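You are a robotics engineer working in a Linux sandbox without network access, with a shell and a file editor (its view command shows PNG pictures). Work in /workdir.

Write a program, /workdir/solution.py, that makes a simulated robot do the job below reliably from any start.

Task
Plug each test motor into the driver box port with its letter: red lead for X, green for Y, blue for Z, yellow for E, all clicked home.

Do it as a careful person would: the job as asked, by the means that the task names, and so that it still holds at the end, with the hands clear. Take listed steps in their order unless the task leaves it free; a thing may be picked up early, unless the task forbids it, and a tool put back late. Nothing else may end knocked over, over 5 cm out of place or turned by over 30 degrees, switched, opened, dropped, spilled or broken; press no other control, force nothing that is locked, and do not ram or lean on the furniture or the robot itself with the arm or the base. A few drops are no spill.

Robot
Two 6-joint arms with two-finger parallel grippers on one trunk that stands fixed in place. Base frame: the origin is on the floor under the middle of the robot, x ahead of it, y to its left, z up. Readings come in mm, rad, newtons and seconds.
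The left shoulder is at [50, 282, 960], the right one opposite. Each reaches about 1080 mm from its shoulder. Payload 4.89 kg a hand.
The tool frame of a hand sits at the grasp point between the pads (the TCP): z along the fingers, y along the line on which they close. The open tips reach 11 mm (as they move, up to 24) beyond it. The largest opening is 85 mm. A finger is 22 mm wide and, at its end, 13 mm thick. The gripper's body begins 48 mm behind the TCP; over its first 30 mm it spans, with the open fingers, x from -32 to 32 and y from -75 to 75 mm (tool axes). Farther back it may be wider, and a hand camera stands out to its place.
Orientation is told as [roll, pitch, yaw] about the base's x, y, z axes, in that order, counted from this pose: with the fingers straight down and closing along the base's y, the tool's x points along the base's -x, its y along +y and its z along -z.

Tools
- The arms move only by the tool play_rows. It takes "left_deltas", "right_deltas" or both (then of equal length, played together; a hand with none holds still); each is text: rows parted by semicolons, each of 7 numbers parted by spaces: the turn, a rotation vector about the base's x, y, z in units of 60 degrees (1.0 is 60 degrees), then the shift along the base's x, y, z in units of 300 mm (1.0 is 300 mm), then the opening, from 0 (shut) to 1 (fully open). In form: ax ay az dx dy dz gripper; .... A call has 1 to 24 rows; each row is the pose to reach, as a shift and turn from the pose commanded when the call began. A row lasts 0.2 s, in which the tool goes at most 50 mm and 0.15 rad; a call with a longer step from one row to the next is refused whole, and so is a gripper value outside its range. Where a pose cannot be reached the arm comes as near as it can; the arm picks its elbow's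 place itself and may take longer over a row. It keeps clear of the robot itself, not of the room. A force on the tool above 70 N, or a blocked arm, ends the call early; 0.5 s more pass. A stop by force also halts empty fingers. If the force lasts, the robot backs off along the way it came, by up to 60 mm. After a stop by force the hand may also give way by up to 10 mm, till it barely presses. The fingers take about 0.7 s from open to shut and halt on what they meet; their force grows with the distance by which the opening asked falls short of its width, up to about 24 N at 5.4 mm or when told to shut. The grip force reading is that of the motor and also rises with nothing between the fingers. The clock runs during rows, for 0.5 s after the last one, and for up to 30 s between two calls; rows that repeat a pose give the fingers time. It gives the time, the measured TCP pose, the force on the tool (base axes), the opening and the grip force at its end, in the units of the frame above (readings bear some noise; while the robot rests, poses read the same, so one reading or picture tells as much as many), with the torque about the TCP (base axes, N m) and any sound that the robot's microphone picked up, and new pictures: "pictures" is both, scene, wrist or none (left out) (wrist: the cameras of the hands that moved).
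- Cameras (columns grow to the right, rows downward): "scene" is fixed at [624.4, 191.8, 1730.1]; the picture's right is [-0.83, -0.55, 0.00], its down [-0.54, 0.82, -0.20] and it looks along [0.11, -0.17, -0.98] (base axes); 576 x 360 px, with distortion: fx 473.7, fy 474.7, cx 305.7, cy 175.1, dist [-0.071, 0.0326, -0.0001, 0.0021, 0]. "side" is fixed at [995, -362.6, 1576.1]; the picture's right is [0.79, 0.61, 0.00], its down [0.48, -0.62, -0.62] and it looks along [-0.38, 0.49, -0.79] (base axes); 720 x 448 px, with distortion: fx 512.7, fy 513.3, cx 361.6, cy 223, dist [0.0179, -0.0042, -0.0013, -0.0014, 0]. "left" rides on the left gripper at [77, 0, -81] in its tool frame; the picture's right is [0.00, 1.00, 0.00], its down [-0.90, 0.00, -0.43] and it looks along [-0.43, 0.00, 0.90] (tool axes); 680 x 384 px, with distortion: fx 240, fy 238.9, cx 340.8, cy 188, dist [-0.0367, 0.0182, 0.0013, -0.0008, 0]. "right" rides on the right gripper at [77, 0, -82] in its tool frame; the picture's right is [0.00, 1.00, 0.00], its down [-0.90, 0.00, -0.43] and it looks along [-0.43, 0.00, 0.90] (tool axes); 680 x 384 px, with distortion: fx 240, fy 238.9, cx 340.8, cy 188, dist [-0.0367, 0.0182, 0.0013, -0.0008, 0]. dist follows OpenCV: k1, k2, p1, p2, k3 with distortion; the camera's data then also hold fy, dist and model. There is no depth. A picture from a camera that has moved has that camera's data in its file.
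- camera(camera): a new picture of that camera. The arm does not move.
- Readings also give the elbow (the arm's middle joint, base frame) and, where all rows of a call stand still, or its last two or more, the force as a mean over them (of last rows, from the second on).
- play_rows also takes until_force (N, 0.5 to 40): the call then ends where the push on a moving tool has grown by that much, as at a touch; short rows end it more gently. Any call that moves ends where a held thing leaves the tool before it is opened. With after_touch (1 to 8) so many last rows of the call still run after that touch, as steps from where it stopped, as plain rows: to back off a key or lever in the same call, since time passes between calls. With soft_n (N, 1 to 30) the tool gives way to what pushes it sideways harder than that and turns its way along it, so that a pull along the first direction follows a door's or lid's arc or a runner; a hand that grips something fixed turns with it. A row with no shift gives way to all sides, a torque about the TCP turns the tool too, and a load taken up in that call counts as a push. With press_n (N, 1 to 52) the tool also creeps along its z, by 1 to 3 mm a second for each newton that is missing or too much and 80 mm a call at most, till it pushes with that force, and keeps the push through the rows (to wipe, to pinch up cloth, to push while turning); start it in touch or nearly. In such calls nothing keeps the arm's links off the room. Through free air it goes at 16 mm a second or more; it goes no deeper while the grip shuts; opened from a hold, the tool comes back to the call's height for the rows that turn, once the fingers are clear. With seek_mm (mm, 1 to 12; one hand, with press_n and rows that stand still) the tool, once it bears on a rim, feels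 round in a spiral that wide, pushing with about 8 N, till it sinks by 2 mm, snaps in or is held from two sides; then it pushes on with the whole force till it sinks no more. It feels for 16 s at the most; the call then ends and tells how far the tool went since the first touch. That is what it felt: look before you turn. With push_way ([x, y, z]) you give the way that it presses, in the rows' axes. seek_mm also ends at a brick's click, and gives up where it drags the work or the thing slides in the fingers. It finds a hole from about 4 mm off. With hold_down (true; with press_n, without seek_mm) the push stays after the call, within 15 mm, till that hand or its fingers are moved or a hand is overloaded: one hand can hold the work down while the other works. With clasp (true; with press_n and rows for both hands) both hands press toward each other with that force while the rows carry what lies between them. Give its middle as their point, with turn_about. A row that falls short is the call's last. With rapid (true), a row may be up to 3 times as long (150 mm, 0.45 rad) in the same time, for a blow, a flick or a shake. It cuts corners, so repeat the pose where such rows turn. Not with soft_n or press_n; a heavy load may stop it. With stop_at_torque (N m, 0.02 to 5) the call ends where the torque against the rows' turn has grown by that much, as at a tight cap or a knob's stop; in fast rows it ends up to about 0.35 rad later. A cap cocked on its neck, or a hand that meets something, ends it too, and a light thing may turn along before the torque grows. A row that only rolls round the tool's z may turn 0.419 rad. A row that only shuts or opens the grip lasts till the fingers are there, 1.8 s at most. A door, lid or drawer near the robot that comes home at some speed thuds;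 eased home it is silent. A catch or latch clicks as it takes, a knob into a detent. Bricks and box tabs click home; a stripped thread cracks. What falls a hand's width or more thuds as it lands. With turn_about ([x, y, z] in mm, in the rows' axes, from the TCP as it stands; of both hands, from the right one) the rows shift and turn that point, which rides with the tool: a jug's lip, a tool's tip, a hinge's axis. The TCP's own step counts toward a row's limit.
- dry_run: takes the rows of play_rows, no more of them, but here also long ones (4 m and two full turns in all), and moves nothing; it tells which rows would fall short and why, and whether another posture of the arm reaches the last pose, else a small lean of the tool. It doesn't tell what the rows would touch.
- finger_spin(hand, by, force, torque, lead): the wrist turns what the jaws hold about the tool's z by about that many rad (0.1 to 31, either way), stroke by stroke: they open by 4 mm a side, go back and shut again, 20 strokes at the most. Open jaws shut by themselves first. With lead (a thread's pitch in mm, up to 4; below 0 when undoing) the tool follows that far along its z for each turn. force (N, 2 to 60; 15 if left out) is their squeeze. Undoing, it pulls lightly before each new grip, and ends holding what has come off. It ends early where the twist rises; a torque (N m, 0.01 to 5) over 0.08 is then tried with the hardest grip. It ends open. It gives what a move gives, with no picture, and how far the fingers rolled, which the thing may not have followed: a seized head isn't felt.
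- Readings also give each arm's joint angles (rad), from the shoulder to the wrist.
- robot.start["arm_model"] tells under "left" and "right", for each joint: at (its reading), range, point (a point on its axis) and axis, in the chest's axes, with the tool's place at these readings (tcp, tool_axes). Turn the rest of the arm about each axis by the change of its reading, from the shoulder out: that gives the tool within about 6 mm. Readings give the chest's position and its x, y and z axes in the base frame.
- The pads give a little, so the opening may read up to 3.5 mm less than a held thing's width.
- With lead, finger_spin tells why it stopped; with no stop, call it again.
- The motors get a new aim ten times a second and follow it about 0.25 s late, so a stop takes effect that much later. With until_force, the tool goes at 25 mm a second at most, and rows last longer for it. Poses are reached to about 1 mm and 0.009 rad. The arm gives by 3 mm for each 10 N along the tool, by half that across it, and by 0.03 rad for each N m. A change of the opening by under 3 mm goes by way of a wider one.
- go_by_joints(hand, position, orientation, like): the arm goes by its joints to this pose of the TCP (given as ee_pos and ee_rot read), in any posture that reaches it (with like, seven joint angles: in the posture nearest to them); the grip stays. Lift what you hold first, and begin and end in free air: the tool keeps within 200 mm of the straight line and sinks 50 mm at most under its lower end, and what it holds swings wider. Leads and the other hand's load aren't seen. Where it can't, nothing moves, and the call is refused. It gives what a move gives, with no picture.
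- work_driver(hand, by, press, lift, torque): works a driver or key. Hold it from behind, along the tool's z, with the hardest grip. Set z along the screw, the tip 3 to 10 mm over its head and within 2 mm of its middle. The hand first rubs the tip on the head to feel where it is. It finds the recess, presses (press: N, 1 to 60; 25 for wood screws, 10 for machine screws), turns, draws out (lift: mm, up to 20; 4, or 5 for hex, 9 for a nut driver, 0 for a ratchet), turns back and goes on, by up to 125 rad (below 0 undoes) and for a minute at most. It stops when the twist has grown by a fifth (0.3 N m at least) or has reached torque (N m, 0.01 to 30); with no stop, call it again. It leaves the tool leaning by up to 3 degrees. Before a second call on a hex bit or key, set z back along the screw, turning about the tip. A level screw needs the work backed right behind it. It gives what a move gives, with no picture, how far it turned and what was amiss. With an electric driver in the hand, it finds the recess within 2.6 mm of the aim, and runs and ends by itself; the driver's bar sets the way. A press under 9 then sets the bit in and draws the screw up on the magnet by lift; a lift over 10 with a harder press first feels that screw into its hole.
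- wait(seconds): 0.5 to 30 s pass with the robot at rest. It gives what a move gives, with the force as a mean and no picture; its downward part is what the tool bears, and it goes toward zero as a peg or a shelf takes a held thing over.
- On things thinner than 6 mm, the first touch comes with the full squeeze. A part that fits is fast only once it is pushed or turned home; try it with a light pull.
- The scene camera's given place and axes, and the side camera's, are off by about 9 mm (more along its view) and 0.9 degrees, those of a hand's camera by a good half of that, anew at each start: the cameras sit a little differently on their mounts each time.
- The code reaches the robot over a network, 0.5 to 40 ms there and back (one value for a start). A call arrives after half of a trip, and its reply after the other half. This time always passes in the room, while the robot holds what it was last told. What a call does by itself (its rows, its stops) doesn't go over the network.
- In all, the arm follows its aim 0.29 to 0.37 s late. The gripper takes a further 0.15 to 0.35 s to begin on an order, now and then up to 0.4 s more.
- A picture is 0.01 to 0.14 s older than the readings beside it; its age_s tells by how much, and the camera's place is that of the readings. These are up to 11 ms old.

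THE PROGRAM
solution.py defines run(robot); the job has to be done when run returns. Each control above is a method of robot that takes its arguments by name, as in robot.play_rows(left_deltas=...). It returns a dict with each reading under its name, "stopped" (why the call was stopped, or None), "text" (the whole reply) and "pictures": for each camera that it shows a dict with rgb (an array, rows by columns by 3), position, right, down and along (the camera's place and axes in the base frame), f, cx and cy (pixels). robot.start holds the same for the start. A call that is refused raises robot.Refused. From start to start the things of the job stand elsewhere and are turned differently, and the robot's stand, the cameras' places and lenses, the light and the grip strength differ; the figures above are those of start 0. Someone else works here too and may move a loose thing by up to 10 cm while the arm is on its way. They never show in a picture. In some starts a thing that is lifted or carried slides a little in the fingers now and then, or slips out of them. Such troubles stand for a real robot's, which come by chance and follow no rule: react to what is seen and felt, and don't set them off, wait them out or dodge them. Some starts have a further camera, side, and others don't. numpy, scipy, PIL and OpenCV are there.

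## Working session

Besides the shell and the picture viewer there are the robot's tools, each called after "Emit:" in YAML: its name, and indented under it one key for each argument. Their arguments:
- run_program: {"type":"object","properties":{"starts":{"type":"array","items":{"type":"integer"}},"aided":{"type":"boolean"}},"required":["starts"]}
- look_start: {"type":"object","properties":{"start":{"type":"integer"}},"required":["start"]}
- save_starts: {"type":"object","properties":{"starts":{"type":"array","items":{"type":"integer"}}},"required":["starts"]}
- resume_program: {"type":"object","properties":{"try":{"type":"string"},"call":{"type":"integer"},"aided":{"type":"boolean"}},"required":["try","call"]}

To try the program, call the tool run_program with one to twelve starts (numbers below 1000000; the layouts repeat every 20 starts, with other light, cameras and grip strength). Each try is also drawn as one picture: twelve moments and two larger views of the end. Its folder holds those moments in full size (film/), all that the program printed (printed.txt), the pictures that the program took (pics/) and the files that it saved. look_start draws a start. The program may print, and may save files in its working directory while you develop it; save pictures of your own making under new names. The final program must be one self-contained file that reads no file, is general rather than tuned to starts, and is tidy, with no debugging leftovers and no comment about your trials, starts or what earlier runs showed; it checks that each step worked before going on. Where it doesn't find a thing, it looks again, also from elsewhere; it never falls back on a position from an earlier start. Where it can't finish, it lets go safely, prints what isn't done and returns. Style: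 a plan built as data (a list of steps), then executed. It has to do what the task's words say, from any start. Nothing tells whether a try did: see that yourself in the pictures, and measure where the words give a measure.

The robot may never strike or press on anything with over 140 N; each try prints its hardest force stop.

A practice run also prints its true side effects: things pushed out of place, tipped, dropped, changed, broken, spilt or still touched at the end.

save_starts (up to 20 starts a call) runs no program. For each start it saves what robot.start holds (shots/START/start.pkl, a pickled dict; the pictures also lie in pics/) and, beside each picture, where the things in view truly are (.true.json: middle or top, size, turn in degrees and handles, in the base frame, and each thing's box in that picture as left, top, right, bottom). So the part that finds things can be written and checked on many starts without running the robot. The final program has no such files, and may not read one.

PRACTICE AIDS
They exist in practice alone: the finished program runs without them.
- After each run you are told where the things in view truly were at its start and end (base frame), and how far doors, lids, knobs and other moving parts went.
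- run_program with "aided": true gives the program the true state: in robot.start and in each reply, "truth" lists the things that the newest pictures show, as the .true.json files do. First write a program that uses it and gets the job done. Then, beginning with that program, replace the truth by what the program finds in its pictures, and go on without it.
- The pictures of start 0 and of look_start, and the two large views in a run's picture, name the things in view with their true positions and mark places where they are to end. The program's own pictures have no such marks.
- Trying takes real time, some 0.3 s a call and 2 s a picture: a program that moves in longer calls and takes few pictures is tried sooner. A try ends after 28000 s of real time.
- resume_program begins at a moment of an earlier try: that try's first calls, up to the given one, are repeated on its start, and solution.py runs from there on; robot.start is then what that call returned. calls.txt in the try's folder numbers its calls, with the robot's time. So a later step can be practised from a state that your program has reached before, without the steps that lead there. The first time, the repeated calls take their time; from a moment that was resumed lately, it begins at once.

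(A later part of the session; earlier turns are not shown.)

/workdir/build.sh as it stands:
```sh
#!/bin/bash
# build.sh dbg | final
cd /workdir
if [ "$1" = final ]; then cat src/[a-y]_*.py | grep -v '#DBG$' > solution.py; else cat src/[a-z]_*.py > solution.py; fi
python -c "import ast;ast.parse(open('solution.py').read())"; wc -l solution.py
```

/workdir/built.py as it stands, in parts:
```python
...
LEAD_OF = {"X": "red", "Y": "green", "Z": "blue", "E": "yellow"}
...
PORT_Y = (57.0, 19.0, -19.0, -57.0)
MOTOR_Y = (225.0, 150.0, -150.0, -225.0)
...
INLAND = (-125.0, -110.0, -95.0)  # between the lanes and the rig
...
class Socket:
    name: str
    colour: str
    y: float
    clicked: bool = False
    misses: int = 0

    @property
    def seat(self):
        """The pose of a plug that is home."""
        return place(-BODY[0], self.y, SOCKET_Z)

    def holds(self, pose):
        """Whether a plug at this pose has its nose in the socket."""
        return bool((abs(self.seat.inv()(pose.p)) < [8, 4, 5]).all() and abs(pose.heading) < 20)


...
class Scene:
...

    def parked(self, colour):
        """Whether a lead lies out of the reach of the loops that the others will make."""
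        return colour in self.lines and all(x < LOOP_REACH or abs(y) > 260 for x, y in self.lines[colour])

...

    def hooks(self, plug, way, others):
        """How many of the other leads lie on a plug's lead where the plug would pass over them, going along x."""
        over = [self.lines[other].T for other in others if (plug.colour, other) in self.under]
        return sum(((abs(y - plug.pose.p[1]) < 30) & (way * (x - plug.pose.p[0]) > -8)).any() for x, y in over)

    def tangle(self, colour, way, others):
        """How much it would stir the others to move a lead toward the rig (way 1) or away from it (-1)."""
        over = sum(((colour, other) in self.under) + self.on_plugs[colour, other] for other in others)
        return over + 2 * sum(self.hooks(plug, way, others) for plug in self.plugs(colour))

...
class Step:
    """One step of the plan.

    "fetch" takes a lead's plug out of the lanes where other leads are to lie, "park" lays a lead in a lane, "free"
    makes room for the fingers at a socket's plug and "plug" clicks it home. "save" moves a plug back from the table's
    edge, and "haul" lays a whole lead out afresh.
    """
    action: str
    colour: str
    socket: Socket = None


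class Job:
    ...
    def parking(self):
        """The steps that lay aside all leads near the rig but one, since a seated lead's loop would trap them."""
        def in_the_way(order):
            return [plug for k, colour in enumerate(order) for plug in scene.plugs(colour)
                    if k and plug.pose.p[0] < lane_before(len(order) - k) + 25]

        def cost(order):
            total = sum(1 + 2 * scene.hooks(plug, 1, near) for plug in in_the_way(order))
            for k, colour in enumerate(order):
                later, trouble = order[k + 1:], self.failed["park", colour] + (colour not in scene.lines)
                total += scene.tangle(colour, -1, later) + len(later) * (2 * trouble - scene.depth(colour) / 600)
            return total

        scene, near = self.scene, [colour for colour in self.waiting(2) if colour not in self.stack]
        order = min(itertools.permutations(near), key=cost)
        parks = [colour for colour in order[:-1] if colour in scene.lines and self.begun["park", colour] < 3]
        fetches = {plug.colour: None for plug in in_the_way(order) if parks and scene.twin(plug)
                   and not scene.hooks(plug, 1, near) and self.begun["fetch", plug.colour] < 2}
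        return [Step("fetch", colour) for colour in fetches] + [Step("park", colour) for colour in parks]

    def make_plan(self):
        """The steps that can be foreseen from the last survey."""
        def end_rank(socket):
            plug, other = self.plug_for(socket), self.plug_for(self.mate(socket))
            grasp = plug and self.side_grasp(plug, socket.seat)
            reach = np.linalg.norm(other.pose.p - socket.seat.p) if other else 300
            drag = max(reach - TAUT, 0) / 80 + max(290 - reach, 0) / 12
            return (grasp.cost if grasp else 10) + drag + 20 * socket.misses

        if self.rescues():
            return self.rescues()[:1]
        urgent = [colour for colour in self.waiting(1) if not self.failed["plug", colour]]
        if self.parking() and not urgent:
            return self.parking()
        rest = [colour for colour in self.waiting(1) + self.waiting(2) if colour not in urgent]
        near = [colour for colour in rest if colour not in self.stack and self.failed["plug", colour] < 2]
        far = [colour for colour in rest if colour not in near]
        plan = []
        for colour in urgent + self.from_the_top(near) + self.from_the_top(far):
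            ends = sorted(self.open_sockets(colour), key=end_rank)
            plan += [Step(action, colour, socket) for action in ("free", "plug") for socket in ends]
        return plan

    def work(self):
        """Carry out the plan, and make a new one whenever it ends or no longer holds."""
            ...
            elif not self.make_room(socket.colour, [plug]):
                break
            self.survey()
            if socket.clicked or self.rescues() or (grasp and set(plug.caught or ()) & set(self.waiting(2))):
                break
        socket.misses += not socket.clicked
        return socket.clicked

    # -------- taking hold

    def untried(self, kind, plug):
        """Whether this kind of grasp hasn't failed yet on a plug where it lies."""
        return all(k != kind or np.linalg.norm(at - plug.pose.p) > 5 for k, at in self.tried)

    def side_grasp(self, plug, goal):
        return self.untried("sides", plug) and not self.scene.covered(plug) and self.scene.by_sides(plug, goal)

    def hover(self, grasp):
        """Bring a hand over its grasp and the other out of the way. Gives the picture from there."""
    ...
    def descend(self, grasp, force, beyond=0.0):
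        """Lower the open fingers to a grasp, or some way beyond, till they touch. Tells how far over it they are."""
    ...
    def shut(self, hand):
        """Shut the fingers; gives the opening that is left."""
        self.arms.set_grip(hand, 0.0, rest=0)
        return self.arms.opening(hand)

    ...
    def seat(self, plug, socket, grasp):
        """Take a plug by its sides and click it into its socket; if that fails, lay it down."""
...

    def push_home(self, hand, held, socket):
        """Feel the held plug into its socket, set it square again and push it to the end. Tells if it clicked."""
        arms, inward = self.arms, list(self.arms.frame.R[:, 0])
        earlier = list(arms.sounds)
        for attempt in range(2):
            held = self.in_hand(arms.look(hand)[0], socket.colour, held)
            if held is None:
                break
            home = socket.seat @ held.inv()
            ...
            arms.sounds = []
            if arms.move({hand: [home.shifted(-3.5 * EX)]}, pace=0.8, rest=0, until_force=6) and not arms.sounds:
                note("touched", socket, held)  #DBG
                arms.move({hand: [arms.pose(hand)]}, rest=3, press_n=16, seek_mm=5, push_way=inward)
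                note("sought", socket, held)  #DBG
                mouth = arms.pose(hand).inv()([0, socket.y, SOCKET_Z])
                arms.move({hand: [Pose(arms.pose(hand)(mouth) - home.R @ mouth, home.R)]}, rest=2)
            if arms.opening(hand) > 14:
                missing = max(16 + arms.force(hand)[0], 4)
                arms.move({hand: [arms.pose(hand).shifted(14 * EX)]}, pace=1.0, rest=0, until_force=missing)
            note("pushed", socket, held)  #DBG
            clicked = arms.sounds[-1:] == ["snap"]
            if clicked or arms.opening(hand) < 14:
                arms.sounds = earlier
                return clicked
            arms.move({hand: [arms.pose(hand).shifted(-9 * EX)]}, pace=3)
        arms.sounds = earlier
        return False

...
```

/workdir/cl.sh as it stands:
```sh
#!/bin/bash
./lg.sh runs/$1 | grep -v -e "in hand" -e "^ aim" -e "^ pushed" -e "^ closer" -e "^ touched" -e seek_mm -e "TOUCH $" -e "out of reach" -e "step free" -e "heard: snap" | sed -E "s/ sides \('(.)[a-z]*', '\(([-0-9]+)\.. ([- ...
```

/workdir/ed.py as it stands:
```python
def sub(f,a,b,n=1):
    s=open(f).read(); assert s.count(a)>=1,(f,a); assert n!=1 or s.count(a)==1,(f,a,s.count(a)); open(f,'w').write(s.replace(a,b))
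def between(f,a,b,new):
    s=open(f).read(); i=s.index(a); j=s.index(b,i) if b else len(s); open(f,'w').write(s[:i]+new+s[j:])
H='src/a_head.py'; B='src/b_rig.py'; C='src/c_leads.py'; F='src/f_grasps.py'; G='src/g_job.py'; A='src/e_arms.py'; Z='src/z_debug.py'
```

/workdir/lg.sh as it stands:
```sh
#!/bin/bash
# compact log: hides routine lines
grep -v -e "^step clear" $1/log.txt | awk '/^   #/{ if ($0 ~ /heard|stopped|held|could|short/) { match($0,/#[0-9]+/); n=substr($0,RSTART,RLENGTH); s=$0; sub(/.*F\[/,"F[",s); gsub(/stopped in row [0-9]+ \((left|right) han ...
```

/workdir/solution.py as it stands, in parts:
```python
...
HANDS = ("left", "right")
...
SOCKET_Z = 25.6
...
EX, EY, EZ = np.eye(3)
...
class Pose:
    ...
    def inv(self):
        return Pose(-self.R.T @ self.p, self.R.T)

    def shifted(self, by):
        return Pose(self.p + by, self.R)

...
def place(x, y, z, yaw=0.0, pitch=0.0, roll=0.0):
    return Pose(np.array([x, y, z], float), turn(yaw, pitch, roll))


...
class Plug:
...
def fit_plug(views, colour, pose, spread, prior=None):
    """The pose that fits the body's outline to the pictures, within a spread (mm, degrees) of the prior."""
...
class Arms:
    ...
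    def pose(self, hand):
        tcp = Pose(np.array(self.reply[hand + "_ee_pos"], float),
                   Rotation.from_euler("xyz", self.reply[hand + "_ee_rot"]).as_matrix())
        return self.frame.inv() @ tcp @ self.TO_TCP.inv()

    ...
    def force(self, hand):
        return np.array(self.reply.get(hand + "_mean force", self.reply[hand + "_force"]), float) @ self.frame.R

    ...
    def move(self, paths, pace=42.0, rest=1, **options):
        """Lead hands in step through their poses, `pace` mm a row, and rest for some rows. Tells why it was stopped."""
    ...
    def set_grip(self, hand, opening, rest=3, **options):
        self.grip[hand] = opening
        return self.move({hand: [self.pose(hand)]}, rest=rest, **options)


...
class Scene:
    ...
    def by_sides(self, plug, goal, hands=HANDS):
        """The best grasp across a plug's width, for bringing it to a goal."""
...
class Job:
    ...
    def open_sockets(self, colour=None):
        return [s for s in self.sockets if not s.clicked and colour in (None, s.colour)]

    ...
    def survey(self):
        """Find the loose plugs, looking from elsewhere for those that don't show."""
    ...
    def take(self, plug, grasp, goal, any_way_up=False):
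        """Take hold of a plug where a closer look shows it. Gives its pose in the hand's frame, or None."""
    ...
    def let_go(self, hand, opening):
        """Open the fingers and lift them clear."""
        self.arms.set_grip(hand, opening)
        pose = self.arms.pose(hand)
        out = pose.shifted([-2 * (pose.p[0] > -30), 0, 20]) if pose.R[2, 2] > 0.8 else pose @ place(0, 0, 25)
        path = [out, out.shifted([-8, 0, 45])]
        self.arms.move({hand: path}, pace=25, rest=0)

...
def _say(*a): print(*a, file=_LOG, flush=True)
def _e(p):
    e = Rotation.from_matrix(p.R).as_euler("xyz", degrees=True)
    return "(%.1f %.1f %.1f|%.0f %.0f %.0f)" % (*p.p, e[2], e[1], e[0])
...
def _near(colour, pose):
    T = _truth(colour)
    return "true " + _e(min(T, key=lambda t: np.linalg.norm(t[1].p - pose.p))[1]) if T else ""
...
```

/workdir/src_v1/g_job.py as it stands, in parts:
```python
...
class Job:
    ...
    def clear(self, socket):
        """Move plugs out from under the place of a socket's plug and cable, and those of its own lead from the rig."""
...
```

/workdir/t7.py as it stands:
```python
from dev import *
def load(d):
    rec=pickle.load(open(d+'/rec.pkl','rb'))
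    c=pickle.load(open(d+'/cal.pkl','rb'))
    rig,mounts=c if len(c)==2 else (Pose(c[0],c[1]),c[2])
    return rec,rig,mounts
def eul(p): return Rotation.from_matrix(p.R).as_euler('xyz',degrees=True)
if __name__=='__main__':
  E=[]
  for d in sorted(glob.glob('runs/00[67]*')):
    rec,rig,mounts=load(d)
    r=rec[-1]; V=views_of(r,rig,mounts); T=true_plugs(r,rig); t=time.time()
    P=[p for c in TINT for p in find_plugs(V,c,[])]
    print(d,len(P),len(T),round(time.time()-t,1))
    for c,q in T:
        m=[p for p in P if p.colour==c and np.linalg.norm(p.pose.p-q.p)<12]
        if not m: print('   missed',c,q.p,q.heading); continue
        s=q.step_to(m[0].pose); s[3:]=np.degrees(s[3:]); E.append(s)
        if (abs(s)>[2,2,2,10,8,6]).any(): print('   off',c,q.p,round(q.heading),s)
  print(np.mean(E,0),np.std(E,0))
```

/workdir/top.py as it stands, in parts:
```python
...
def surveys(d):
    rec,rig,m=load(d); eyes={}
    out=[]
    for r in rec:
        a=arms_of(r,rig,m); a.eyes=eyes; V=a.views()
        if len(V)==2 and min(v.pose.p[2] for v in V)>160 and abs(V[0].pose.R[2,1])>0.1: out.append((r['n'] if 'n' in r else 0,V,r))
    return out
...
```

View /workdir/v/a.png

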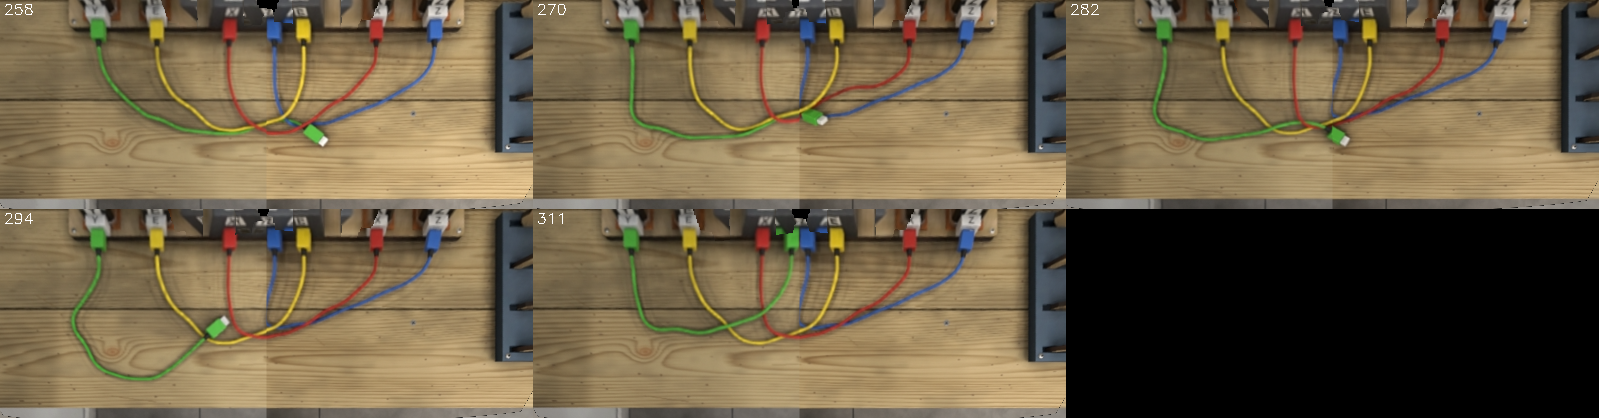

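```bash
cd /workdir && cat > e3.py <<'EOF'

def work(self):
    """latch experiments on the first seated lead"""
    self.survey(); a = self.arms
    class Done(BaseException): pass
    _plug = Job.plug
    def tell(tag, s):
        a.move({h: [a.pose(h)] for h in HANDS}, rest=2, pictures="wrist")
        _say("EXP", tag, _near(s.colour, s.seat), a.sounds); a.sounds.clear()
    def grab(job, s):
        job.survey(); s.clicked = True
        p = Plug(s.colour, fit_plug(job.scene.views, s.colour, s.seat, (3, 2, 0.5, 1, 1, 10)))
        _say("EXP fit", _e(p.pose), _near(s.colour, s.seat))
        g = job.scene.by_sides(p, s.seat)
        return g.hand, job.take(p, g, s.seat)
    def plug(job, step):
        ok = _plug(job, step)
        if job.open_sockets(step.colour): return ok
        s = next(q for q in job.sockets if q.colour == step.colour and q.name.startswith("motor"))
        for ang in (8, 14, 20):
            h, held = grab(job, s)
            if held is None: break
            m = place(0, s.y + 0, SOCKET_Z)
            for k in (0.5, 1):
                a.move({h: [m @ place(-1.0 * k, 0, 0, ang * k) @ m.inv() @ s.seat @ held.inv()]}, rest=2)
                tell("yawed %s" % (ang * k), s)
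            a.set_grip(h, 25); tell("released", s)
            job.let_go(h, 25)
            h, held = grab(job, s)
            if held is None: break
            if ang == 14:
                for k in range(12):
                    a.move({h: [a.pose(h).shifted(-0.8 * EX)]}, rest=2); tell("pull F %s" % a.force(h), s)
                    if a.pose(h).p[0] < -20: break
            a.move({h: [Pose(a.pose(h).p, (s.seat @ held.inv()).R)]}, rest=2)
            a.move({h: [a.pose(h).shifted(14 * EX)]}, pace=1.0, rest=0, until_force=max(16 + a.force(h)[0], 4))
            tell("pushed", s)
            a.set_grip(h, 25); tell("released", s)
            job.let_go(h, 25)
        raise Done()
    Job.plug = plug
    try: _work(self)
    except Done: pass
_work = Job.work
Job.work = work
EOF
./build.sh dbg && cat e3.py >> solution.py
```

```text
1708 solution.py
```

Emit:
run_program:
  starts: [165,172]
  aided: true

```text
start 165: the program ran to its end; ended at 775 s after 348 calls; force stops 0; side effects: none; picture: runs/024_start165/film.png
truly, at the start (base frame, mm): red motor lead middle [771.0, 135.0, 742.0]; red plug middle [747.0, 324.0, 746.0], turned 7.0 degrees; red plug middle [794.0, -53.0, 746.0], turned -173.0 degrees; green motor lead middle [705.0, -52.0, 742.0]; green plug middle [716.0, 138.0, 746.0], turned -3.0 degrees; green plug middle [694.0, -242.0, 746.0], turned 177.0 degrees; blue motor lead middle [726.0, 10.0, 742.0]; blue plug middle [735.0, 199.0, 746.0], turned -3.0 degrees; blue plug middle [717.0, -180.0, 746.0], turned 177.0 degrees; yellow motor lead middle [834.0, 46.0, 742.0]; yellow plug middle [840.0, 236.0, 746.0], turned -2.0 degrees; yellow plug middle [829.0, -144.0, 746.0], turned 178.0 degrees; flank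 rib middle [737.0, -303.0, 778.0], turned -90.0 degrees; loin rib middle [737.0, -395.0, 773.0], turned -90.0 degrees; chest rib middle [849.0, -303.0, 781.0], turned -90.0 degrees; small tail bone middle [737.0, -467.0, 767.0], turned -90.0 degrees
truly, at the end (base frame, mm): red motor lead middle [791.0, 18.0, 754.0]; red plug middle [880.0, 127.0, 766.0], turned -90.0 degrees; red plug middle [878.0, -82.0, 766.0], turned -82.0 degrees; green motor lead middle [788.0, 185.0, 753.0]; green plug middle [879.0, 293.0, 766.0], turned -80.0 degrees; green plug middle [880.0, 89.0, 766.0], turned -90.0 degrees; blue motor lead middle [791.0, -49.0, 753.0]; blue plug middle [880.0, 50.0, 766.0], turned -90.0 degrees; blue plug middle [879.0, -157.0, 766.0], turned -84.0 degrees; yellow motor lead middle [789.0, 104.0, 751.0]; yellow plug middle [878.0, 218.0, 766.0], turned -81.0 degrees; yellow plug middle [880.0, 13.0, 766.0], turned -90.0 degrees; flank rib middle [737.0, -303.0, 778.0], turned -90.0 degrees; chest rib middle [849.0, -303.0, 781.0], turned -90.0 degrees; neck frill middle [905.0, -307.0, 780.0], turned -90.0 degrees; loin rib middle [737.0, -395.0, 773.0], turned -90.0 degrees
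The step to plug the yellow lead broke off: 'NoneType' object has no attribute 'hand'
Traceback (most recent call last):
  File "solution.py", line 1265, in do
    done = getattr(self, step.action)(step)
  File "solution.py", line 1737, in plug
    h, held = grab(job, s)
              ~~~~^^^^^^^^
  File "solution.py", line 1723, in grab
    return g.hand, job.take(p, g, s.seat)
           ^^^^^^
AttributeError: 'NoneType' object has no attribute 'hand'
The step to plug the blue lead broke off: 'NoneType' object has no attribute 'hand'
Traceback (most recent call last):
  File "solution.py", line 1265, in do
    done = getattr(self, step.action)(step)
  File "solution.py", line 1737, in plug
    h, held = grab(job, s)
              ~~~~^^^^^^^^
  File "solution.py", line 1723, in grab
    return g.hand, job.take(p, g, s.seat)
           ^^^^^^
AttributeError: 'NoneType' object has no attribute 'hand'
The step to plug the red lead broke off: 'NoneType' object has no attribute 'hand'
Traceback (most recent call last):
  File "solution.py", line 1265, in do
    done = getattr(self, step.action)(step)
  File "solution.py", line 1737, in plug
    h, held = grab(job, s)
              ~~~~^^^^^^^^
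  File "solution.py", line 1723, in grab
    return g.hand, job.take(p, g, s.seat)
           ^^^^^^
AttributeError: 'NoneType' object has no attribute 'hand'
The step to plug the green lead broke off: 'NoneType' object has no attribute 'hand'
Traceback (most recent call last):
  File "solution.py", line 1265, in do
    done = getattr(self, step.action)(step)
  File "solution.py", line 1737, in plug
    h, held = grab(job, s)
              ~~~~^^^^^^^^
  File "solution.py", line 1723, in grab
    return g.hand, job.take(p, g, s.seat)
           ^^^^^^
AttributeError: 'NoneType' object has no attribute 'hand'
All four leads are clicked home.

start 172: the program ran to its end; ended at 778 s after 347 calls; force stops 0; side effects: none; picture: runs/024_start172/film.png
truly, at the start (base frame, mm): red motor lead middle [858.0, -22.0, 742.0]; red plug middle [859.0, 168.0, 746.0], turned 0.0 degrees; red plug middle [857.0, -212.0, 746.0], turned 180.0 degrees; green motor lead middle [747.0, 8.0, 745.0]; green plug middle [721.0, 193.0, 746.0], turned 16.0 degrees; green plug middle [752.0, -181.0, 746.0], turned -178.0 degrees; blue motor lead middle [741.0, 74.0, 743.0]; blue plug middle [741.0, 263.0, 746.0], turned 1.0 degrees; blue plug middle [730.0, -113.0, 746.0], turned 166.0 degrees; yellow motor lead middle [814.0, -1.0, 742.0]; yellow plug middle [814.0, 189.0, 746.0], turned 0.0 degrees; yellow plug middle [815.0, -191.0, 746.0], turned -180.0 degrees; flank rib middle [737.0, -303.0, 778.0], turned -90.0 degrees; loin rib middle [737.0, -395.0, 773.0], turned -90.0 degrees; chest rib middle [849.0, -303.0, 781.0], turned -90.0 degrees; dinosaur spine middle [793.0, -425.0, 772.0], turned -90.0 degrees
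truly, at the end (base frame, mm): red motor lead middle [791.0, 25.0, 753.0]; red plug middle [880.0, 127.0, 766.0], turned -90.0 degrees; red plug middle [879.0, -81.0, 767.0], turned -87.0 degrees; green motor lead middle [788.0, 184.0, 753.0]; green plug middle [878.0, 292.0, 766.0], turned -78.0 degrees; green plug middle [880.0, 89.0, 766.0], turned -90.0 degrees; blue motor lead middle [791.0, -58.0, 755.0]; blue plug middle [880.0, 50.0, 766.0], turned -90.0 degrees; blue plug middle [878.0, -157.0, 766.0], turned -81.0 degrees; yellow motor lead middle [788.0, 108.0, 752.0]; yellow plug middle [878.0, 218.0, 766.0], turned -81.0 degrees; yellow plug middle [880.0, 13.0, 766.0], turned -90.0 degrees; flank rib middle [737.0, -303.0, 778.0], turned -90.0 degrees; chest rib middle [849.0, -303.0, 781.0], turned -90.0 degrees; neck frill middle [905.0, -307.0, 780.0], turned -90.0 degrees; loin rib middle [737.0, -395.0, 773.0], turned -90.0 degrees
The step to plug the red lead broke off: 'NoneType' object has no attribute 'hand'
Traceback (most recent call last):
  File "solution.py", line 1265, in do
    done = getattr(self, step.action)(step)
  File "solution.py", line 1737, in plug
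    h, held = grab(job, s)
              ~~~~^^^^^^^^
  File "solution.py", line 1723, in grab
    return g.hand, job.take(p, g, s.seat)
           ^^^^^^
AttributeError: 'NoneType' object has no attribute 'hand'
The step to plug the yellow lead broke off: 'NoneType' object has no attribute 'hand'
Traceback (most recent call last):
  File "solution.py", line 1265, in do
    done = getattr(self, step.action)(step)
  File "solution.py", line 1737, in plug
    h, held = grab(job, s)
              ~~~~^^^^^^^^
  File "solution.py", line 1723, in grab
    return g.hand, job.take(p, g, s.seat)
           ^^^^^^
AttributeError: 'NoneType' object has no attribute 'hand'
The step to plug the green lead broke off: 'NoneType' object has no attribute 'hand'
Traceback (most recent call last):
  File "solution.py", line 1265, in do
    done = getattr(self, step.action)(step)
  File "solution.py", line 1737, in plug
    h, held = grab(job, s)
              ~~~~^^^^^^^^
  File "solution.py", line 1723, in grab
    return g.hand, job.take(p, g, s.seat)
           ^^^^^^
AttributeError: 'NoneType' object has no attribute 'hand'
The step to plug the blue lead broke off: 'NoneType' object has no attribute 'hand'
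Traceback (most recent call last):
  File "solution.py", line 1265, in do
    done = getattr(self, step.action)(step)
  File "solution.py", line 1737, in plug
    h, held = grab(job, s)
              ~~~~^^^^^^^^
  File "solution.py", line 1723, in grab
    return g.hand, job.take(p, g, s.seat)
           ^^^^^^
AttributeError: 'NoneType' object has no attribute 'hand'
All four leads are clicked home.
```

```bash
cd /workdir && grep -h "^EXP" runs/024_start165/log.txt runs/024_start172/log.txt | cut -c1-120; grep -B1 "^EXP yawed" runs/024_start165/log.txt | grep "#" | head -4 | cut -c1-200
```

```text
EXP fit (-12.5 150.0 25.4|-0 0 -0) true (-12.2 150.2 25.3|-0 0 0)
EXP yawed 4.0 true (-12.2 149.0 25.3|3 0 0) []
EXP yawed 8 true (-13.2 147.8 25.3|7 0 0) []
EXP released true (-13.2 147.8 25.3|6 0 0) []
EXP fit (-13.0 148.5 25.6|6 0 -0) true (-13.2 147.8 25.3|6 0 0)
EXP pushed true (-12.2 149.2 25.3|-0 0 0) []
EXP released true (-12.2 149.2 25.3|-0 0 0) []
EXP fit (-12.2 149.9 25.6|-1 0 -0) true (-12.2 149.2 25.3|-0 0 0)
EXP yawed 7.0 true (-13.2 147.8 25.3|7 0 0) []
EXP yawed 14 true (-13.1 146.3 25.3|14 0 0) []
EXP released true (-14.1 146.3 25.3|13 0 0) []
EXP fit (-13.9 146.3 25.9|14 -0 0) true (-14.1 146.3 25.3|13 0 0)
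EXP fit (-12.0 -225.6 25.5|-0 0 -0) true (-12.4 -224.8 25.3|-0 0 0)
EXP yawed 4.0 true (-12.4 -226.0 25.3|4 0 0) []
EXP yawed 8 true (-13.4 -227.3 25.3|8 0 0) []
EXP released true (-13.4 -227.2 25.3|7 0 0) []
EXP fit (-12.7 -227.4 25.5|7 0 -0) true (-13.4 -227.2 25.3|7 0 0)
EXP fit (-12.3 -150.7 25.5|1 0 -0) true (-12.4 -149.8 25.3|-0 0 0)
EXP yawed 4.0 true (-12.4 -151.0 25.2|4 -1 0) []
EXP yawed 8 true (-13.3 -152.2 25.3|7 0 0) []
EXP released true (-13.3 -151.2 25.3|6 0 0) []
EXP fit (-13.2 -152.0 25.6|5 0 -0) true (-13.3 -151.2 25.3|6 0 0)
EXP pushed true (-12.4 -150.8 25.3|-0 0 0) []
EXP released true (-12.4 -150.8 25.3|-0 0 0) []
EXP fit (-12.6 -150.6 25.6|-0 0 -0) true (-12.4 -150.8 25.3|-0 0 0)
EXP yawed 7.0 true (-13.3 -152.2 25.3|6 0 0) []
EXP yawed 14 true (-13.2 -153.7 25.3|14 0 0) []
EXP released true (-14.3 -152.4 25.3|10 0 0) []
EXP fit (-13.6 -153.4 25.6|10 0 -0) true (-14.3 -152.4 25.3|10 0 0)
EXP fit (-12.2 225.5 25.7|-1 0 -0) true (-12.2 225.2 25.3|-0 0 0)
EXP yawed 4.0 true (-12.1 224.0 25.3|4 0 0) []
EXP yawed 8 true (-13.1 222.7 25.3|8 0 0) []
EXP released true (-13.1 222.8 25.3|6 0 0) []
EXP fit (-12.8 223.7 25.7|5 0 0) true (-13.1 222.8 25.3|6 0 0)
EXP pushed true (-12.2 224.3 25.3|-1 0 0) []
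EXP released true (-12.2 224.2 25.3|-0 0 0) []
EXP fit (-12.2 225.2 25.7|0 0 0) true (-12.2 224.2 25.3|-0 0 0)
EXP yawed 7.0 true (-13.1 222.8 25.2|6 -1 0) []
EXP yawed 14 true (-13.0 221.3 25.4|14 1 -0) []
EXP released true (-13.1 222.6 25.3|10 0 0) []
EXP fit (-13.5 222.5 25.7|10 0 -0) true (-13.1 222.6 25.3|10 0 0)
EXP fit (-12.7 -150.5 26.0|0 0 0) true (-13.1 -149.4 27.1|-1 6 0)
EXP yawed 4.0 true (-13.1 -150.7 27.1|4 6 0) []
EXP yawed 8 true (-13.1 -152.0 27.1|8 6 0) []
EXP released true (-13.1 -151.9 27.1|6 5 0) []
EXP fit (-12.9 -152.4 25.9|7 0 -0) true (-13.1 -151.9 27.1|6 5 0)
EXP fit (-12.3 150.2 25.8|-0 0 -0) true (-11.7 149.5 25.7|-0 0 0)
EXP yawed 4.0 true (-11.7 149.3 25.7|4 0 0) []
EXP yawed 8 true (-12.7 148.0 25.7|8 0 0) []
EXP released true (-12.7 148.0 25.7|7 0 0) []
EXP fit (-13.4 148.8 25.9|6 0 -0) true (-12.7 148.0 25.7|7 0 0)
EXP pushed true (-11.7 149.5 25.7|-0 0 0) []
EXP released true (-11.7 149.5 25.7|-0 0 0) []
EXP fit (-12.2 150.5 25.3|-1 0 -0) true (-11.7 149.5 25.7|-0 0 0)
EXP yawed 7.0 true (-12.7 148.0 25.7|7 0 0) []
EXP yawed 14 true (-12.6 146.6 25.7|14 0 0) []
EXP released true (-13.6 146.7 25.7|12 0 0) []
EXP fit (-13.5 147.2 25.7|12 0 0) true (-13.6 146.7 25.7|12 0 0)
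EXP fit (-11.7 225.5 25.7|1 0 0) true (-11.6 224.5 25.7|-0 0 0)
EXP yawed 4.0 true (-11.6 224.3 25.7|4 0 0) []
EXP yawed 8 true (-12.6 223.0 25.7|8 0 0) []
EXP released true (-12.6 223.0 25.7|7 0 0) []
EXP fit (-12.7 223.9 25.6|7 -0 -0) true (-12.6 223.0 25.7|7 0 0)
EXP pushed true (-11.6 224.5 25.7|-0 0 0) []
EXP released true (-11.6 224.5 25.7|-0 0 0) []
EXP fit (-12.2 225.2 25.7|1 0 0) true (-11.6 224.5 25.7|-0 0 0)
EXP yawed 7.0 true (-12.6 223.0 25.7|7 0 0) []
EXP yawed 14 true (-12.5 221.6 25.7|14 0 0) []
EXP released true (-13.5 221.7 25.7|12 0 0) []
EXP fit (-13.3 222.7 25.4|11 0 -0) true (-13.5 221.7 25.7|12 0 0)
EXP fit (-11.8 -225.6 25.4|0 0 -0) true (-12.3 -224.5 25.7|-0 0 0)
EXP yawed 4.0 true (-12.3 -225.7 25.7|4 0 0) []
EXP yawed 8 true (-13.2 -227.0 25.7|8 0 0) []
EXP released true (-13.2 -225.9 25.7|6 0 0) []
EXP fit (-12.7 -226.8 25.6|5 0 -0) true (-13.2 -225.9 25.7|6 0 0)
EXP pushed true (-12.3 -225.5 25.7|-0 0 0) []
EXP released true (-12.3 -225.5 25.7|-0 0 0) []
EXP fit (-11.6 -226.1 25.5|-0 0 -0) true (-12.3 -225.5 25.7|-0 0 0)
EXP yawed 7.0 true (-13.3 -226.9 25.7|6 0 0) []
EXP yawed 14 true (-13.2 -228.4 25.7|14 0 0) []
EXP released true (-14.2 -227.1 25.7|9 0 0) []
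EXP fit (-13.2 -227.9 25.7|9 0 -0) true (-14.2 -227.1 25.7|9 0 0)
   #69 177.9 l(-14.2 149.2 24.9|3 -20 0) off [ 0. -0. -0.] F[-2.7  0.6  0.7] o16.1 r(-191.0 -295.0 227.9|-0 0 0) off [0.  0.1 0. ] F[ 0.2  0.  -0. ] o22.7 {'pictures': 'wrist'}  
   #71 180.4 l(-14.7 147.8 24.9|8 -20 0) off [0. 0. 0.] F[-0.  -0.8  2.6] o16.1 r(-191.0 -295.1 227.9|-0 0 0) off [0. 0. 0.] F[ 0.  -0.  -0.1] o22.7 {'pictures': 'wrist'}  
   #96 226.4 l(-14.1 147.9 25.2|7 -20 0) off [-0.   0.   0.1] F[-0.3 -0.8 -0.1] o16.2 r(-190.6 -295.6 229.8|-0 0 -0) off [0.  0.  0.1] F[-0.  -0.   0.1] o22.7 {'pictures': 'wrist'}  
   #98 229.0 l(-14.6 146.0 25.2|14 -20 0) off [0. 0. 0.] F[-3.7 -1.8  0.3] o16.2 r(-190.6 -295.6 229.8|-0 -0 -0) off [ 0.1 -0.   0. ] F[-0.  -0.1  0. ] o22.7 {'pictures': 'wrist'}  
```

```bash
cd /workdir && ./cl.sh 023_start217 | head -14; python top.py runs/023_start217 0 400
```

```text
>  r(-35 279|87) r(-106 -86|-105) g(-94 -218|-80) g(-197 141|99) b(-94 280|81) b(-187 -80|-110) y(-31 -162|-86) y(-110 203|98) b<y g<b y<r []
step park blue None
 Sl(-95 278) 0.16 to [-167.   297.9    6. ] >  r(-35 279|87) r(-106 -87|-105) g(-94 -218|-79) g(-197 141|101) b(-167 299|83) b(-187 -73|-95) y(-30 -163|-84) y(-113 203|102) g<b y<r [b]
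step park green None
 Sr(-94 -214) 0.07 to [-195.  -236.7    6. ] >  r(-35 279|87) r(-106 -87|-104) g(-197 131|103) g(-195 -238|-95) b(-167 299|83) b(-187 -73|-95) y(-31 -162|-84) y(-113 202|102) b<g y<r b_g3 [bg]
step park red None
 Sr(-105 -85) 0.72 to [-167.  -154.4    6. ] >  r(-168 -154|-107) r(-54 201|75) g(-197 132|103) g(-195 -238|-96) b(-167 299|84) b(-187 -73|-95) y(-31 -162|-84) y(-113 202|103) b<g y<r b_g3 [bg]
 Sl(-54 198) 0.22 to [-167.   224.2    6. ] >  r(-167 225|88) r(-168 -147|-91) g(-195 -238|-96) g(-197 132|102) b(-168 298|80) b(-187 -73|-95) y(-31 -162|-84) y(-114 202|103) b<g b<r g<r b_g3 [bgr]
step plug yellow motor E
 Sl(-113 199) 0.19  sought (-0.1 -0.6 1.0|0 3 0)
> mE r(-168 226|94) r(-168 -147|-91) g(-195 -238|-96) g(-197 132|102) b(-168 299|80) b(-188 -74|-86) y(-62 -116|-48) b<g b<r g<r b_g3 [bgr]
step plug yellow port E
 Sr(-63 -114) 0.12  sought (-1.1 0.1 1.5|-0 3 -1)
> pEmE r(-167 226|94) r(-168 -147|-91) g(-195 -238|-94) g(-197 132|101) b(-167 299|82) b(-188 -74|-86) b<g b<r g<r b_g3 [bgr]
```

View /workdir/v/a.png

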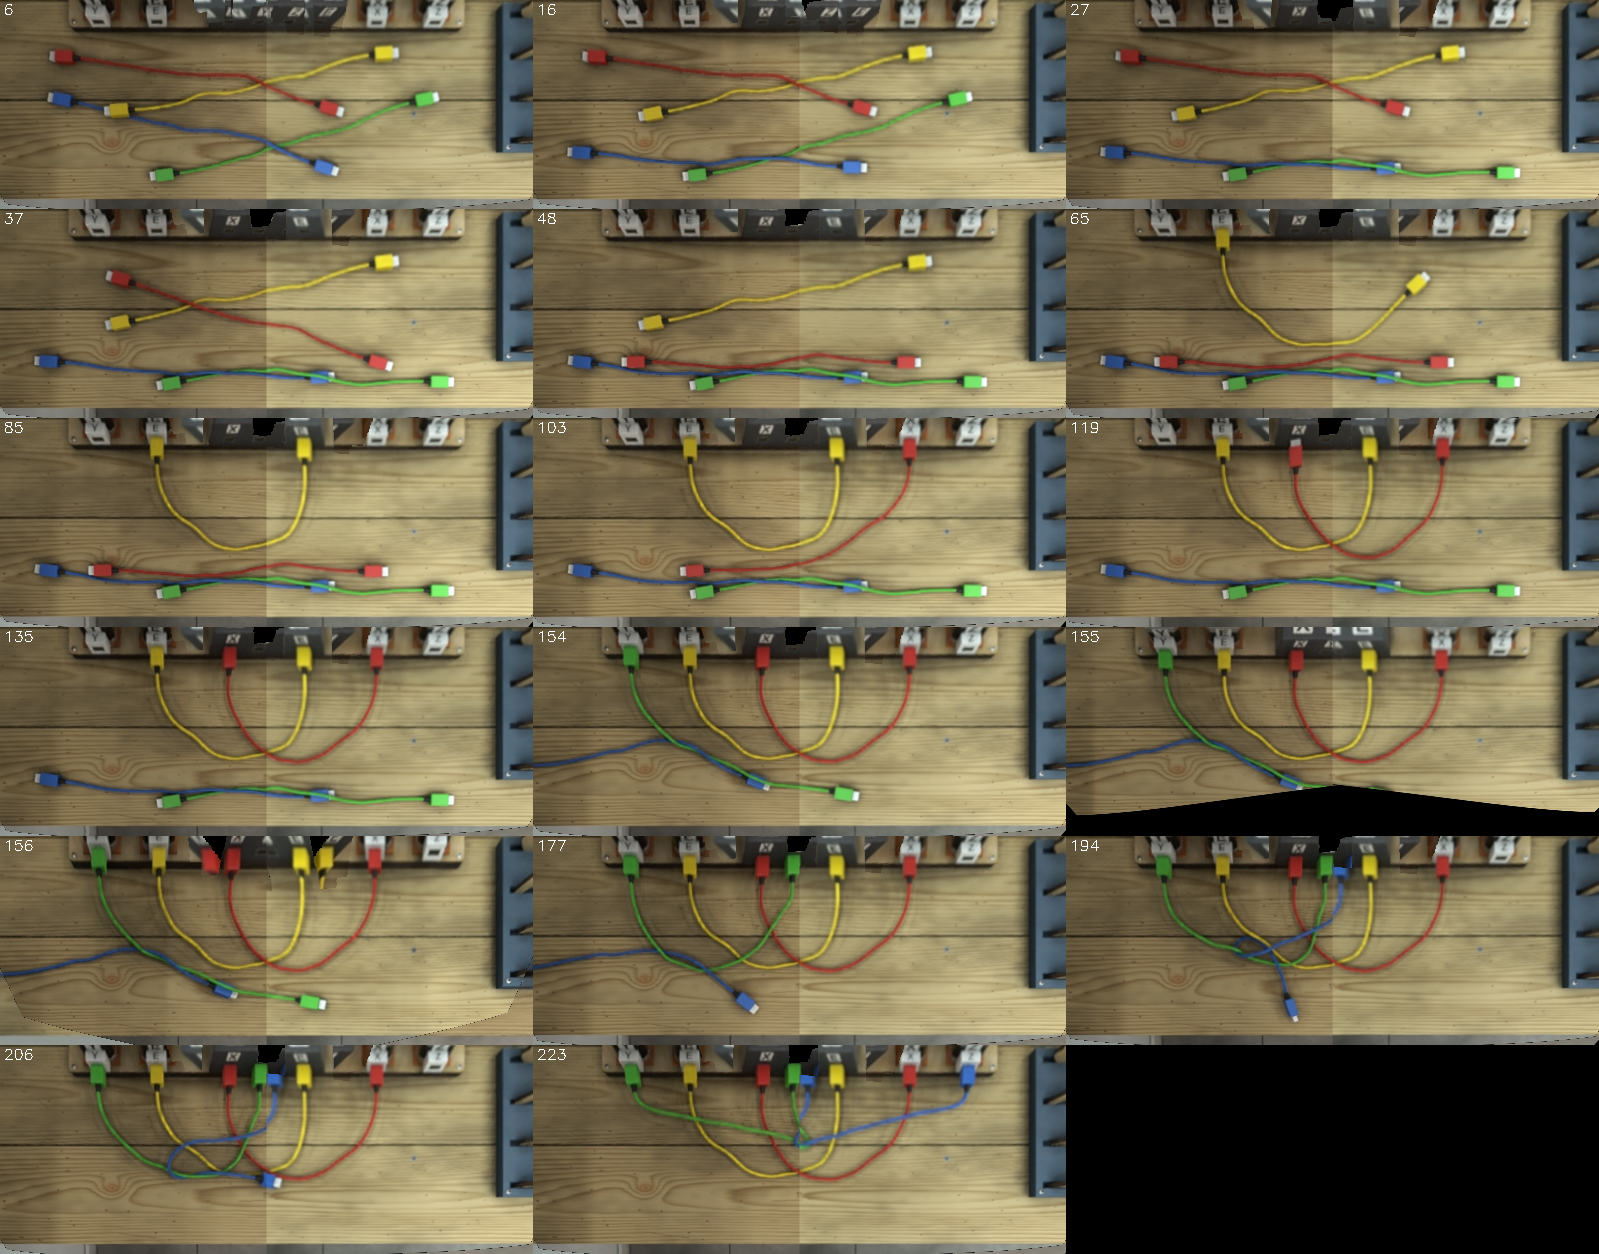

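```bash
cd /workdir && cat t18.py; ./build.sh dbg >/dev/null; (time python t18.py) 2>&1 | cut -c1-220 > /tmp/before.txt; cat /tmp/before.txt
```

```text
from top import *
seen=set()
st=pickle.load(open('shots/0/start.pkl','rb'))
for d in sorted(glob.glob('runs/0*_start*'))[::-1]:
    k=int(d.split('start')[-1])%20
    if k in seen or int(d[5:8]) in(14,16,17) or int(d[5:8])<8: continue
    try: n,V,r=surveys(d)[0]
    except Exception: continue
    if n>8: continue
    seen.add(k); rec,rig,m=load(d); a=arms_of(r,rig,m); a.robot.start=st
    S=[Socket(nm+' '+l,LEAD_OF[l],y) for nm,ls,ys in(('port','XYZE',PORT_Y),('motor','YEXZ',MOTOR_Y)) for l,y in zip(ls,ys)]
    j=Job(a,S); t=time.time(); j.scene=Scene(a,S,V,[p for c in TINT for p in find_plugs(V,c,[])]); j.restack(); t1=time.time(); plan=j.make_plan()
    print(k,len(j.scene.loose),*sorted(x[0]+'<'+y[0] for x,y in j.scene.under),[c[0] for c in j.stack],*[s.action[:2]+'-'+s.colour[0] for s in plan],'| stuck',[(p.colour[0],*p.pose.p[:2].round()) for p in j.scene.loose if not j.side_grasp(p,p.pose) and (j.scene.covered(p) or not j.scene.by_ends(p))],round(t1-t,1))
12 8 b<g g<b [] pa-b pa-g pa-y | stuck [] 2.7
5 8 g<b ['g', 'b'] pa-r | stuck [] 2.7
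17 8 b<y g<b y<r [] pa-b pa-g pa-r | stuck [] 2.9
8 8 g<r g<y r<y [] pa-b pa-y pa-r | stuck [] 2.7
19 8 b<r y<r ['g'] pa-r pa-b | stuck [] 2.9
16 8 b<r g<b r<y y<g [] sa-g | stuck [] 2.8
15 8 b<r g<y [] pa-r pa-b pa-y | stuck [] 2.8
11 8 g<b y<r ['g'] pa-b pa-r | stuck [('r', np.float64(-7.0), np.float64(-126.0))] 2.5
10 8 r<y ['g'] pa-b pa-y | stuck [] 2.9
9 8 g<b [] pa-b pa-g pa-y | stuck [] 2.7
3 8 [] pa-g pa-b pa-r | stuck [] 2.7
0 8 b<y ['g'] pa-r pa-y | stuck [('y', np.float64(-8.0), np.float64(205.0))] 2.7
4 8 [] pa-g pa-b pa-r | stuck [] 2.9
1 8 b<g [] pa-b pa-g pa-r | stuck [] 2.8
14 8 b<r r<b y<r ['g'] pa-b pa-r | stuck [] 2.8
7 8 r<y [] pa-b pa-g pa-y | stuck [] 3.0
18 8 r<y ['g'] pa-b pa-y | stuck [] 2.6
13 8 ['g'] pa-b pa-r | stuck [] 2.6
6 8 y<b ['g'] pa-b pa-y | stuck [] 2.6
2 8 ['g'] pa-b pa-y | stuck [] 2.5

real	1m29.886s
user	1m40.461s
sys	0m14.419s
```

```bash
cd /workdir && cat > /tmp/e.py <<'EOF'
from ed import *
between(F,'''    def hooks(self, plug, way, others):''','''    def tangle(self''','''    def hooks(self, plug, way, others, distance=np.inf):
        """How many of the other leads lie on a plug's lead where the plug would pass over them, going along x."""
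        over = [(self.lines[other] - plug.pose.p[:2]).T for other in others if (plug.colour, other) in self.under]
        return sum(((abs(y) < 30) & (way * x > -8) & (way * x < distance)).any() for x, y in over)

''')
sub(G,'''        def cost(order):
            total = sum(1 + 2 * scene.hooks(plug, 1, near) for plug in in_the_way(order))
''','''        def hooks(plug):
            return scene.hooks(plug, 1, near, INLAND[-1] + 10 - plug.pose.p[0])

        def cost(order):
            total = sum(1 + 3 * hooks(plug) for plug in in_the_way(order))
''')
sub(G,'''and not scene.hooks(plug, 1, near) and self''','''and not hooks(plug) and self''')
sub(G,'''            plan += [Step(action, colour, socket) for action in ("free", "plug") for socket in ends]
        return plan
''','''            plan += [Step(action, colour, socket) for action in ("free", "plug") for socket in ends]
        return plan or [Step("press", socket.colour, socket) for socket in self.sockets if socket.clicked
                        and not socket.pressed and self.scene.askew(socket)][:1]
''')
sub(F,'''    clicked: bool = False
    misses: int = 0
''','''    clicked: bool = False
    pressed: bool = False
    misses: int = 0
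''')
sub(F,'''    def parked(self, colour):''','''    def askew(self, socket):
        """Whether a socket's plug has been levered to one side, or partly out."""
        pose = fit_plug(self.views, socket.colour, socket.seat, (3, 2, 0.5, 1, 1, 10))
        return abs(pose.heading) > 3.5 or pose.p[0] < socket.seat.p[0] - 1.6

    def parked(self, colour):''')
sub(G,'''    # -------- taking hold
''','''    def press(self, step):
        """Set a seated plug square again and push it home."""
        arms, socket = self.arms, step.socket
        socket.pressed = True
        grasp = self.scene.by_sides(Plug(step.colour, socket.seat), socket.seat)
        if grasp:
            self.hover(grasp)
            if self.descend(grasp, 4.0) < 3.5 and 14.2 < self.shut(grasp.hand) < 19:
                self.push_in(grasp.hand)
            self.let_go(grasp.hand, 23.0)
            self.survey()
        return socket.clicked

    # -------- taking hold
''')
sub(G,'''                missing = max(16 + arms.force(hand)[0], 4)
                arms.move({hand: [arms.pose(hand).shifted(14 * EX)]}, pace=1.0, rest=0, until_force=missing)
''','''                self.push_in(hand)
''')
sub(G,'''    def push_home(self, hand, held, socket):''','''    def push_in(self, hand):
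        """Push the held plug toward the rig till that takes 16 N."""
        missing = max(16 + self.arms.force(hand)[0], 4)
        self.arms.move({hand: [self.arms.pose(hand).shifted(14 * EX)]}, pace=1.0, rest=0, until_force=missing)

    def push_home(self, hand, held, socket):''')
sub(G,'''    makes room for the fingers at a socket's plug and "plug" clicks it home. "save" moves a plug back from the table's
    edge, and "haul" lays a whole lead out afresh.
''','''    makes room for the fingers at a socket's plug, "plug" clicks it home and "press" sets it square again. "save" moves
    a plug back from the table's edge, and "haul" lays a whole lead out afresh.
''')
EOF
python /tmp/e.py && ./build.sh dbg && python t18.py 2>&1 | cut -c1-220 > /tmp/after.txt; diff <(sed 's/ [0-9.]*$//' /tmp/before.txt | head -20) <(sed 's/ [0-9.]*$//' /tmp/after.txt)
cat > t31.py <<'EOF'
from top import *
S=[Socket(nm+' '+l,LEAD_OF[l],y) for nm,ls,ys in(('port','XYZE',PORT_Y),('motor','YEXZ',MOTOR_Y)) for l,y in zip(ls,ys)]
for d in sorted(glob.glob('runs/023_start*')):
    n,V,r=surveys(d)[-1]
    P=[fit_plug(V,s.colour,s.seat,(3,2,0.5,1,1,10)) for s in S]
    print(d[-3:],*['%.1f/%.1f'%(p.p[0]+12,p.heading) for p in P])
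EOF
python t31.py
```

```text
1735 solution.py
3c3
< 17 8 b<y g<b y<r [] pa-b pa-g pa-r | stuck []
---
> 17 8 b<y g<b y<r [] fe-b pa-g pa-r pa-y | stuck []
180 -0.1/0.3 -0.2/0.9 -0.0/0.1 -0.3/-0.4 0.1/-0.3 -0.3/-0.2 -0.5/-0.5 -0.1/-0.6
183 0.3/0.6 0.3/-0.7 0.4/0.4 0.4/-1.5 -0.3/1.4 -0.5/-0.2 -0.6/0.4 -0.0/0.1
188 0.0/-0.3 -0.2/1.8 -0.1/-0.2 -0.2/-0.5 0.4/-0.9 -0.1/0.0 -0.0/-1.0 0.4/0.1
189 0.2/0.9 0.1/-0.7 0.2/0.1 0.2/-0.4 0.1/0.5 0.0/-0.3 -0.1/0.0 0.2/-0.2
190 -0.1/-0.9 -0.1/-0.7 -0.2/0.1 -0.0/-0.2 -0.0/-0.5 -0.0/0.7 -0.2/-0.7 0.1/0.2
191 0.3/-0.2 0.1/-0.9 0.3/-0.2 0.2/-0.8 0.3/-0.1 0.0/0.1 0.1/-1.0 0.3/-0.3
195 0.1/-0.6 0.3/-1.5 0.5/-2.2 0.3/-1.4 -0.1/-0.2 -0.5/-0.2 0.0/0.3 0.3/0.1
196 0.0/0.3 0.0/-0.0 0.5/-1.2 0.1/-1.8 -0.1/0.7 -0.3/-0.7 -0.3/-0.5 -1.3/-9.7
197 -0.3/0.5 0.1/0.4 -0.1/0.7 -0.0/0.2 -0.6/5.6 -0.1/0.1 0.0/0.3 0.3/-3.1
199 0.6/0.3 0.6/-0.4 0.5/-0.3 0.7/-1.1 0.5/0.3 0.2/0.1 0.4/0.3 0.7/0.1
208 -0.7/0.5 -0.3/0.1 -0.0/0.4 -0.3/0.6 -0.1/0.0 -0.3/-0.5 -0.3/-0.4 -0.0/-0.6
217 -0.4/-0.1 0.5/0.1 0.5/-1.6 0.4/-1.9 -0.7/6.1 -0.5/-0.4 -0.2/-0.9 0.1/-2.9
```

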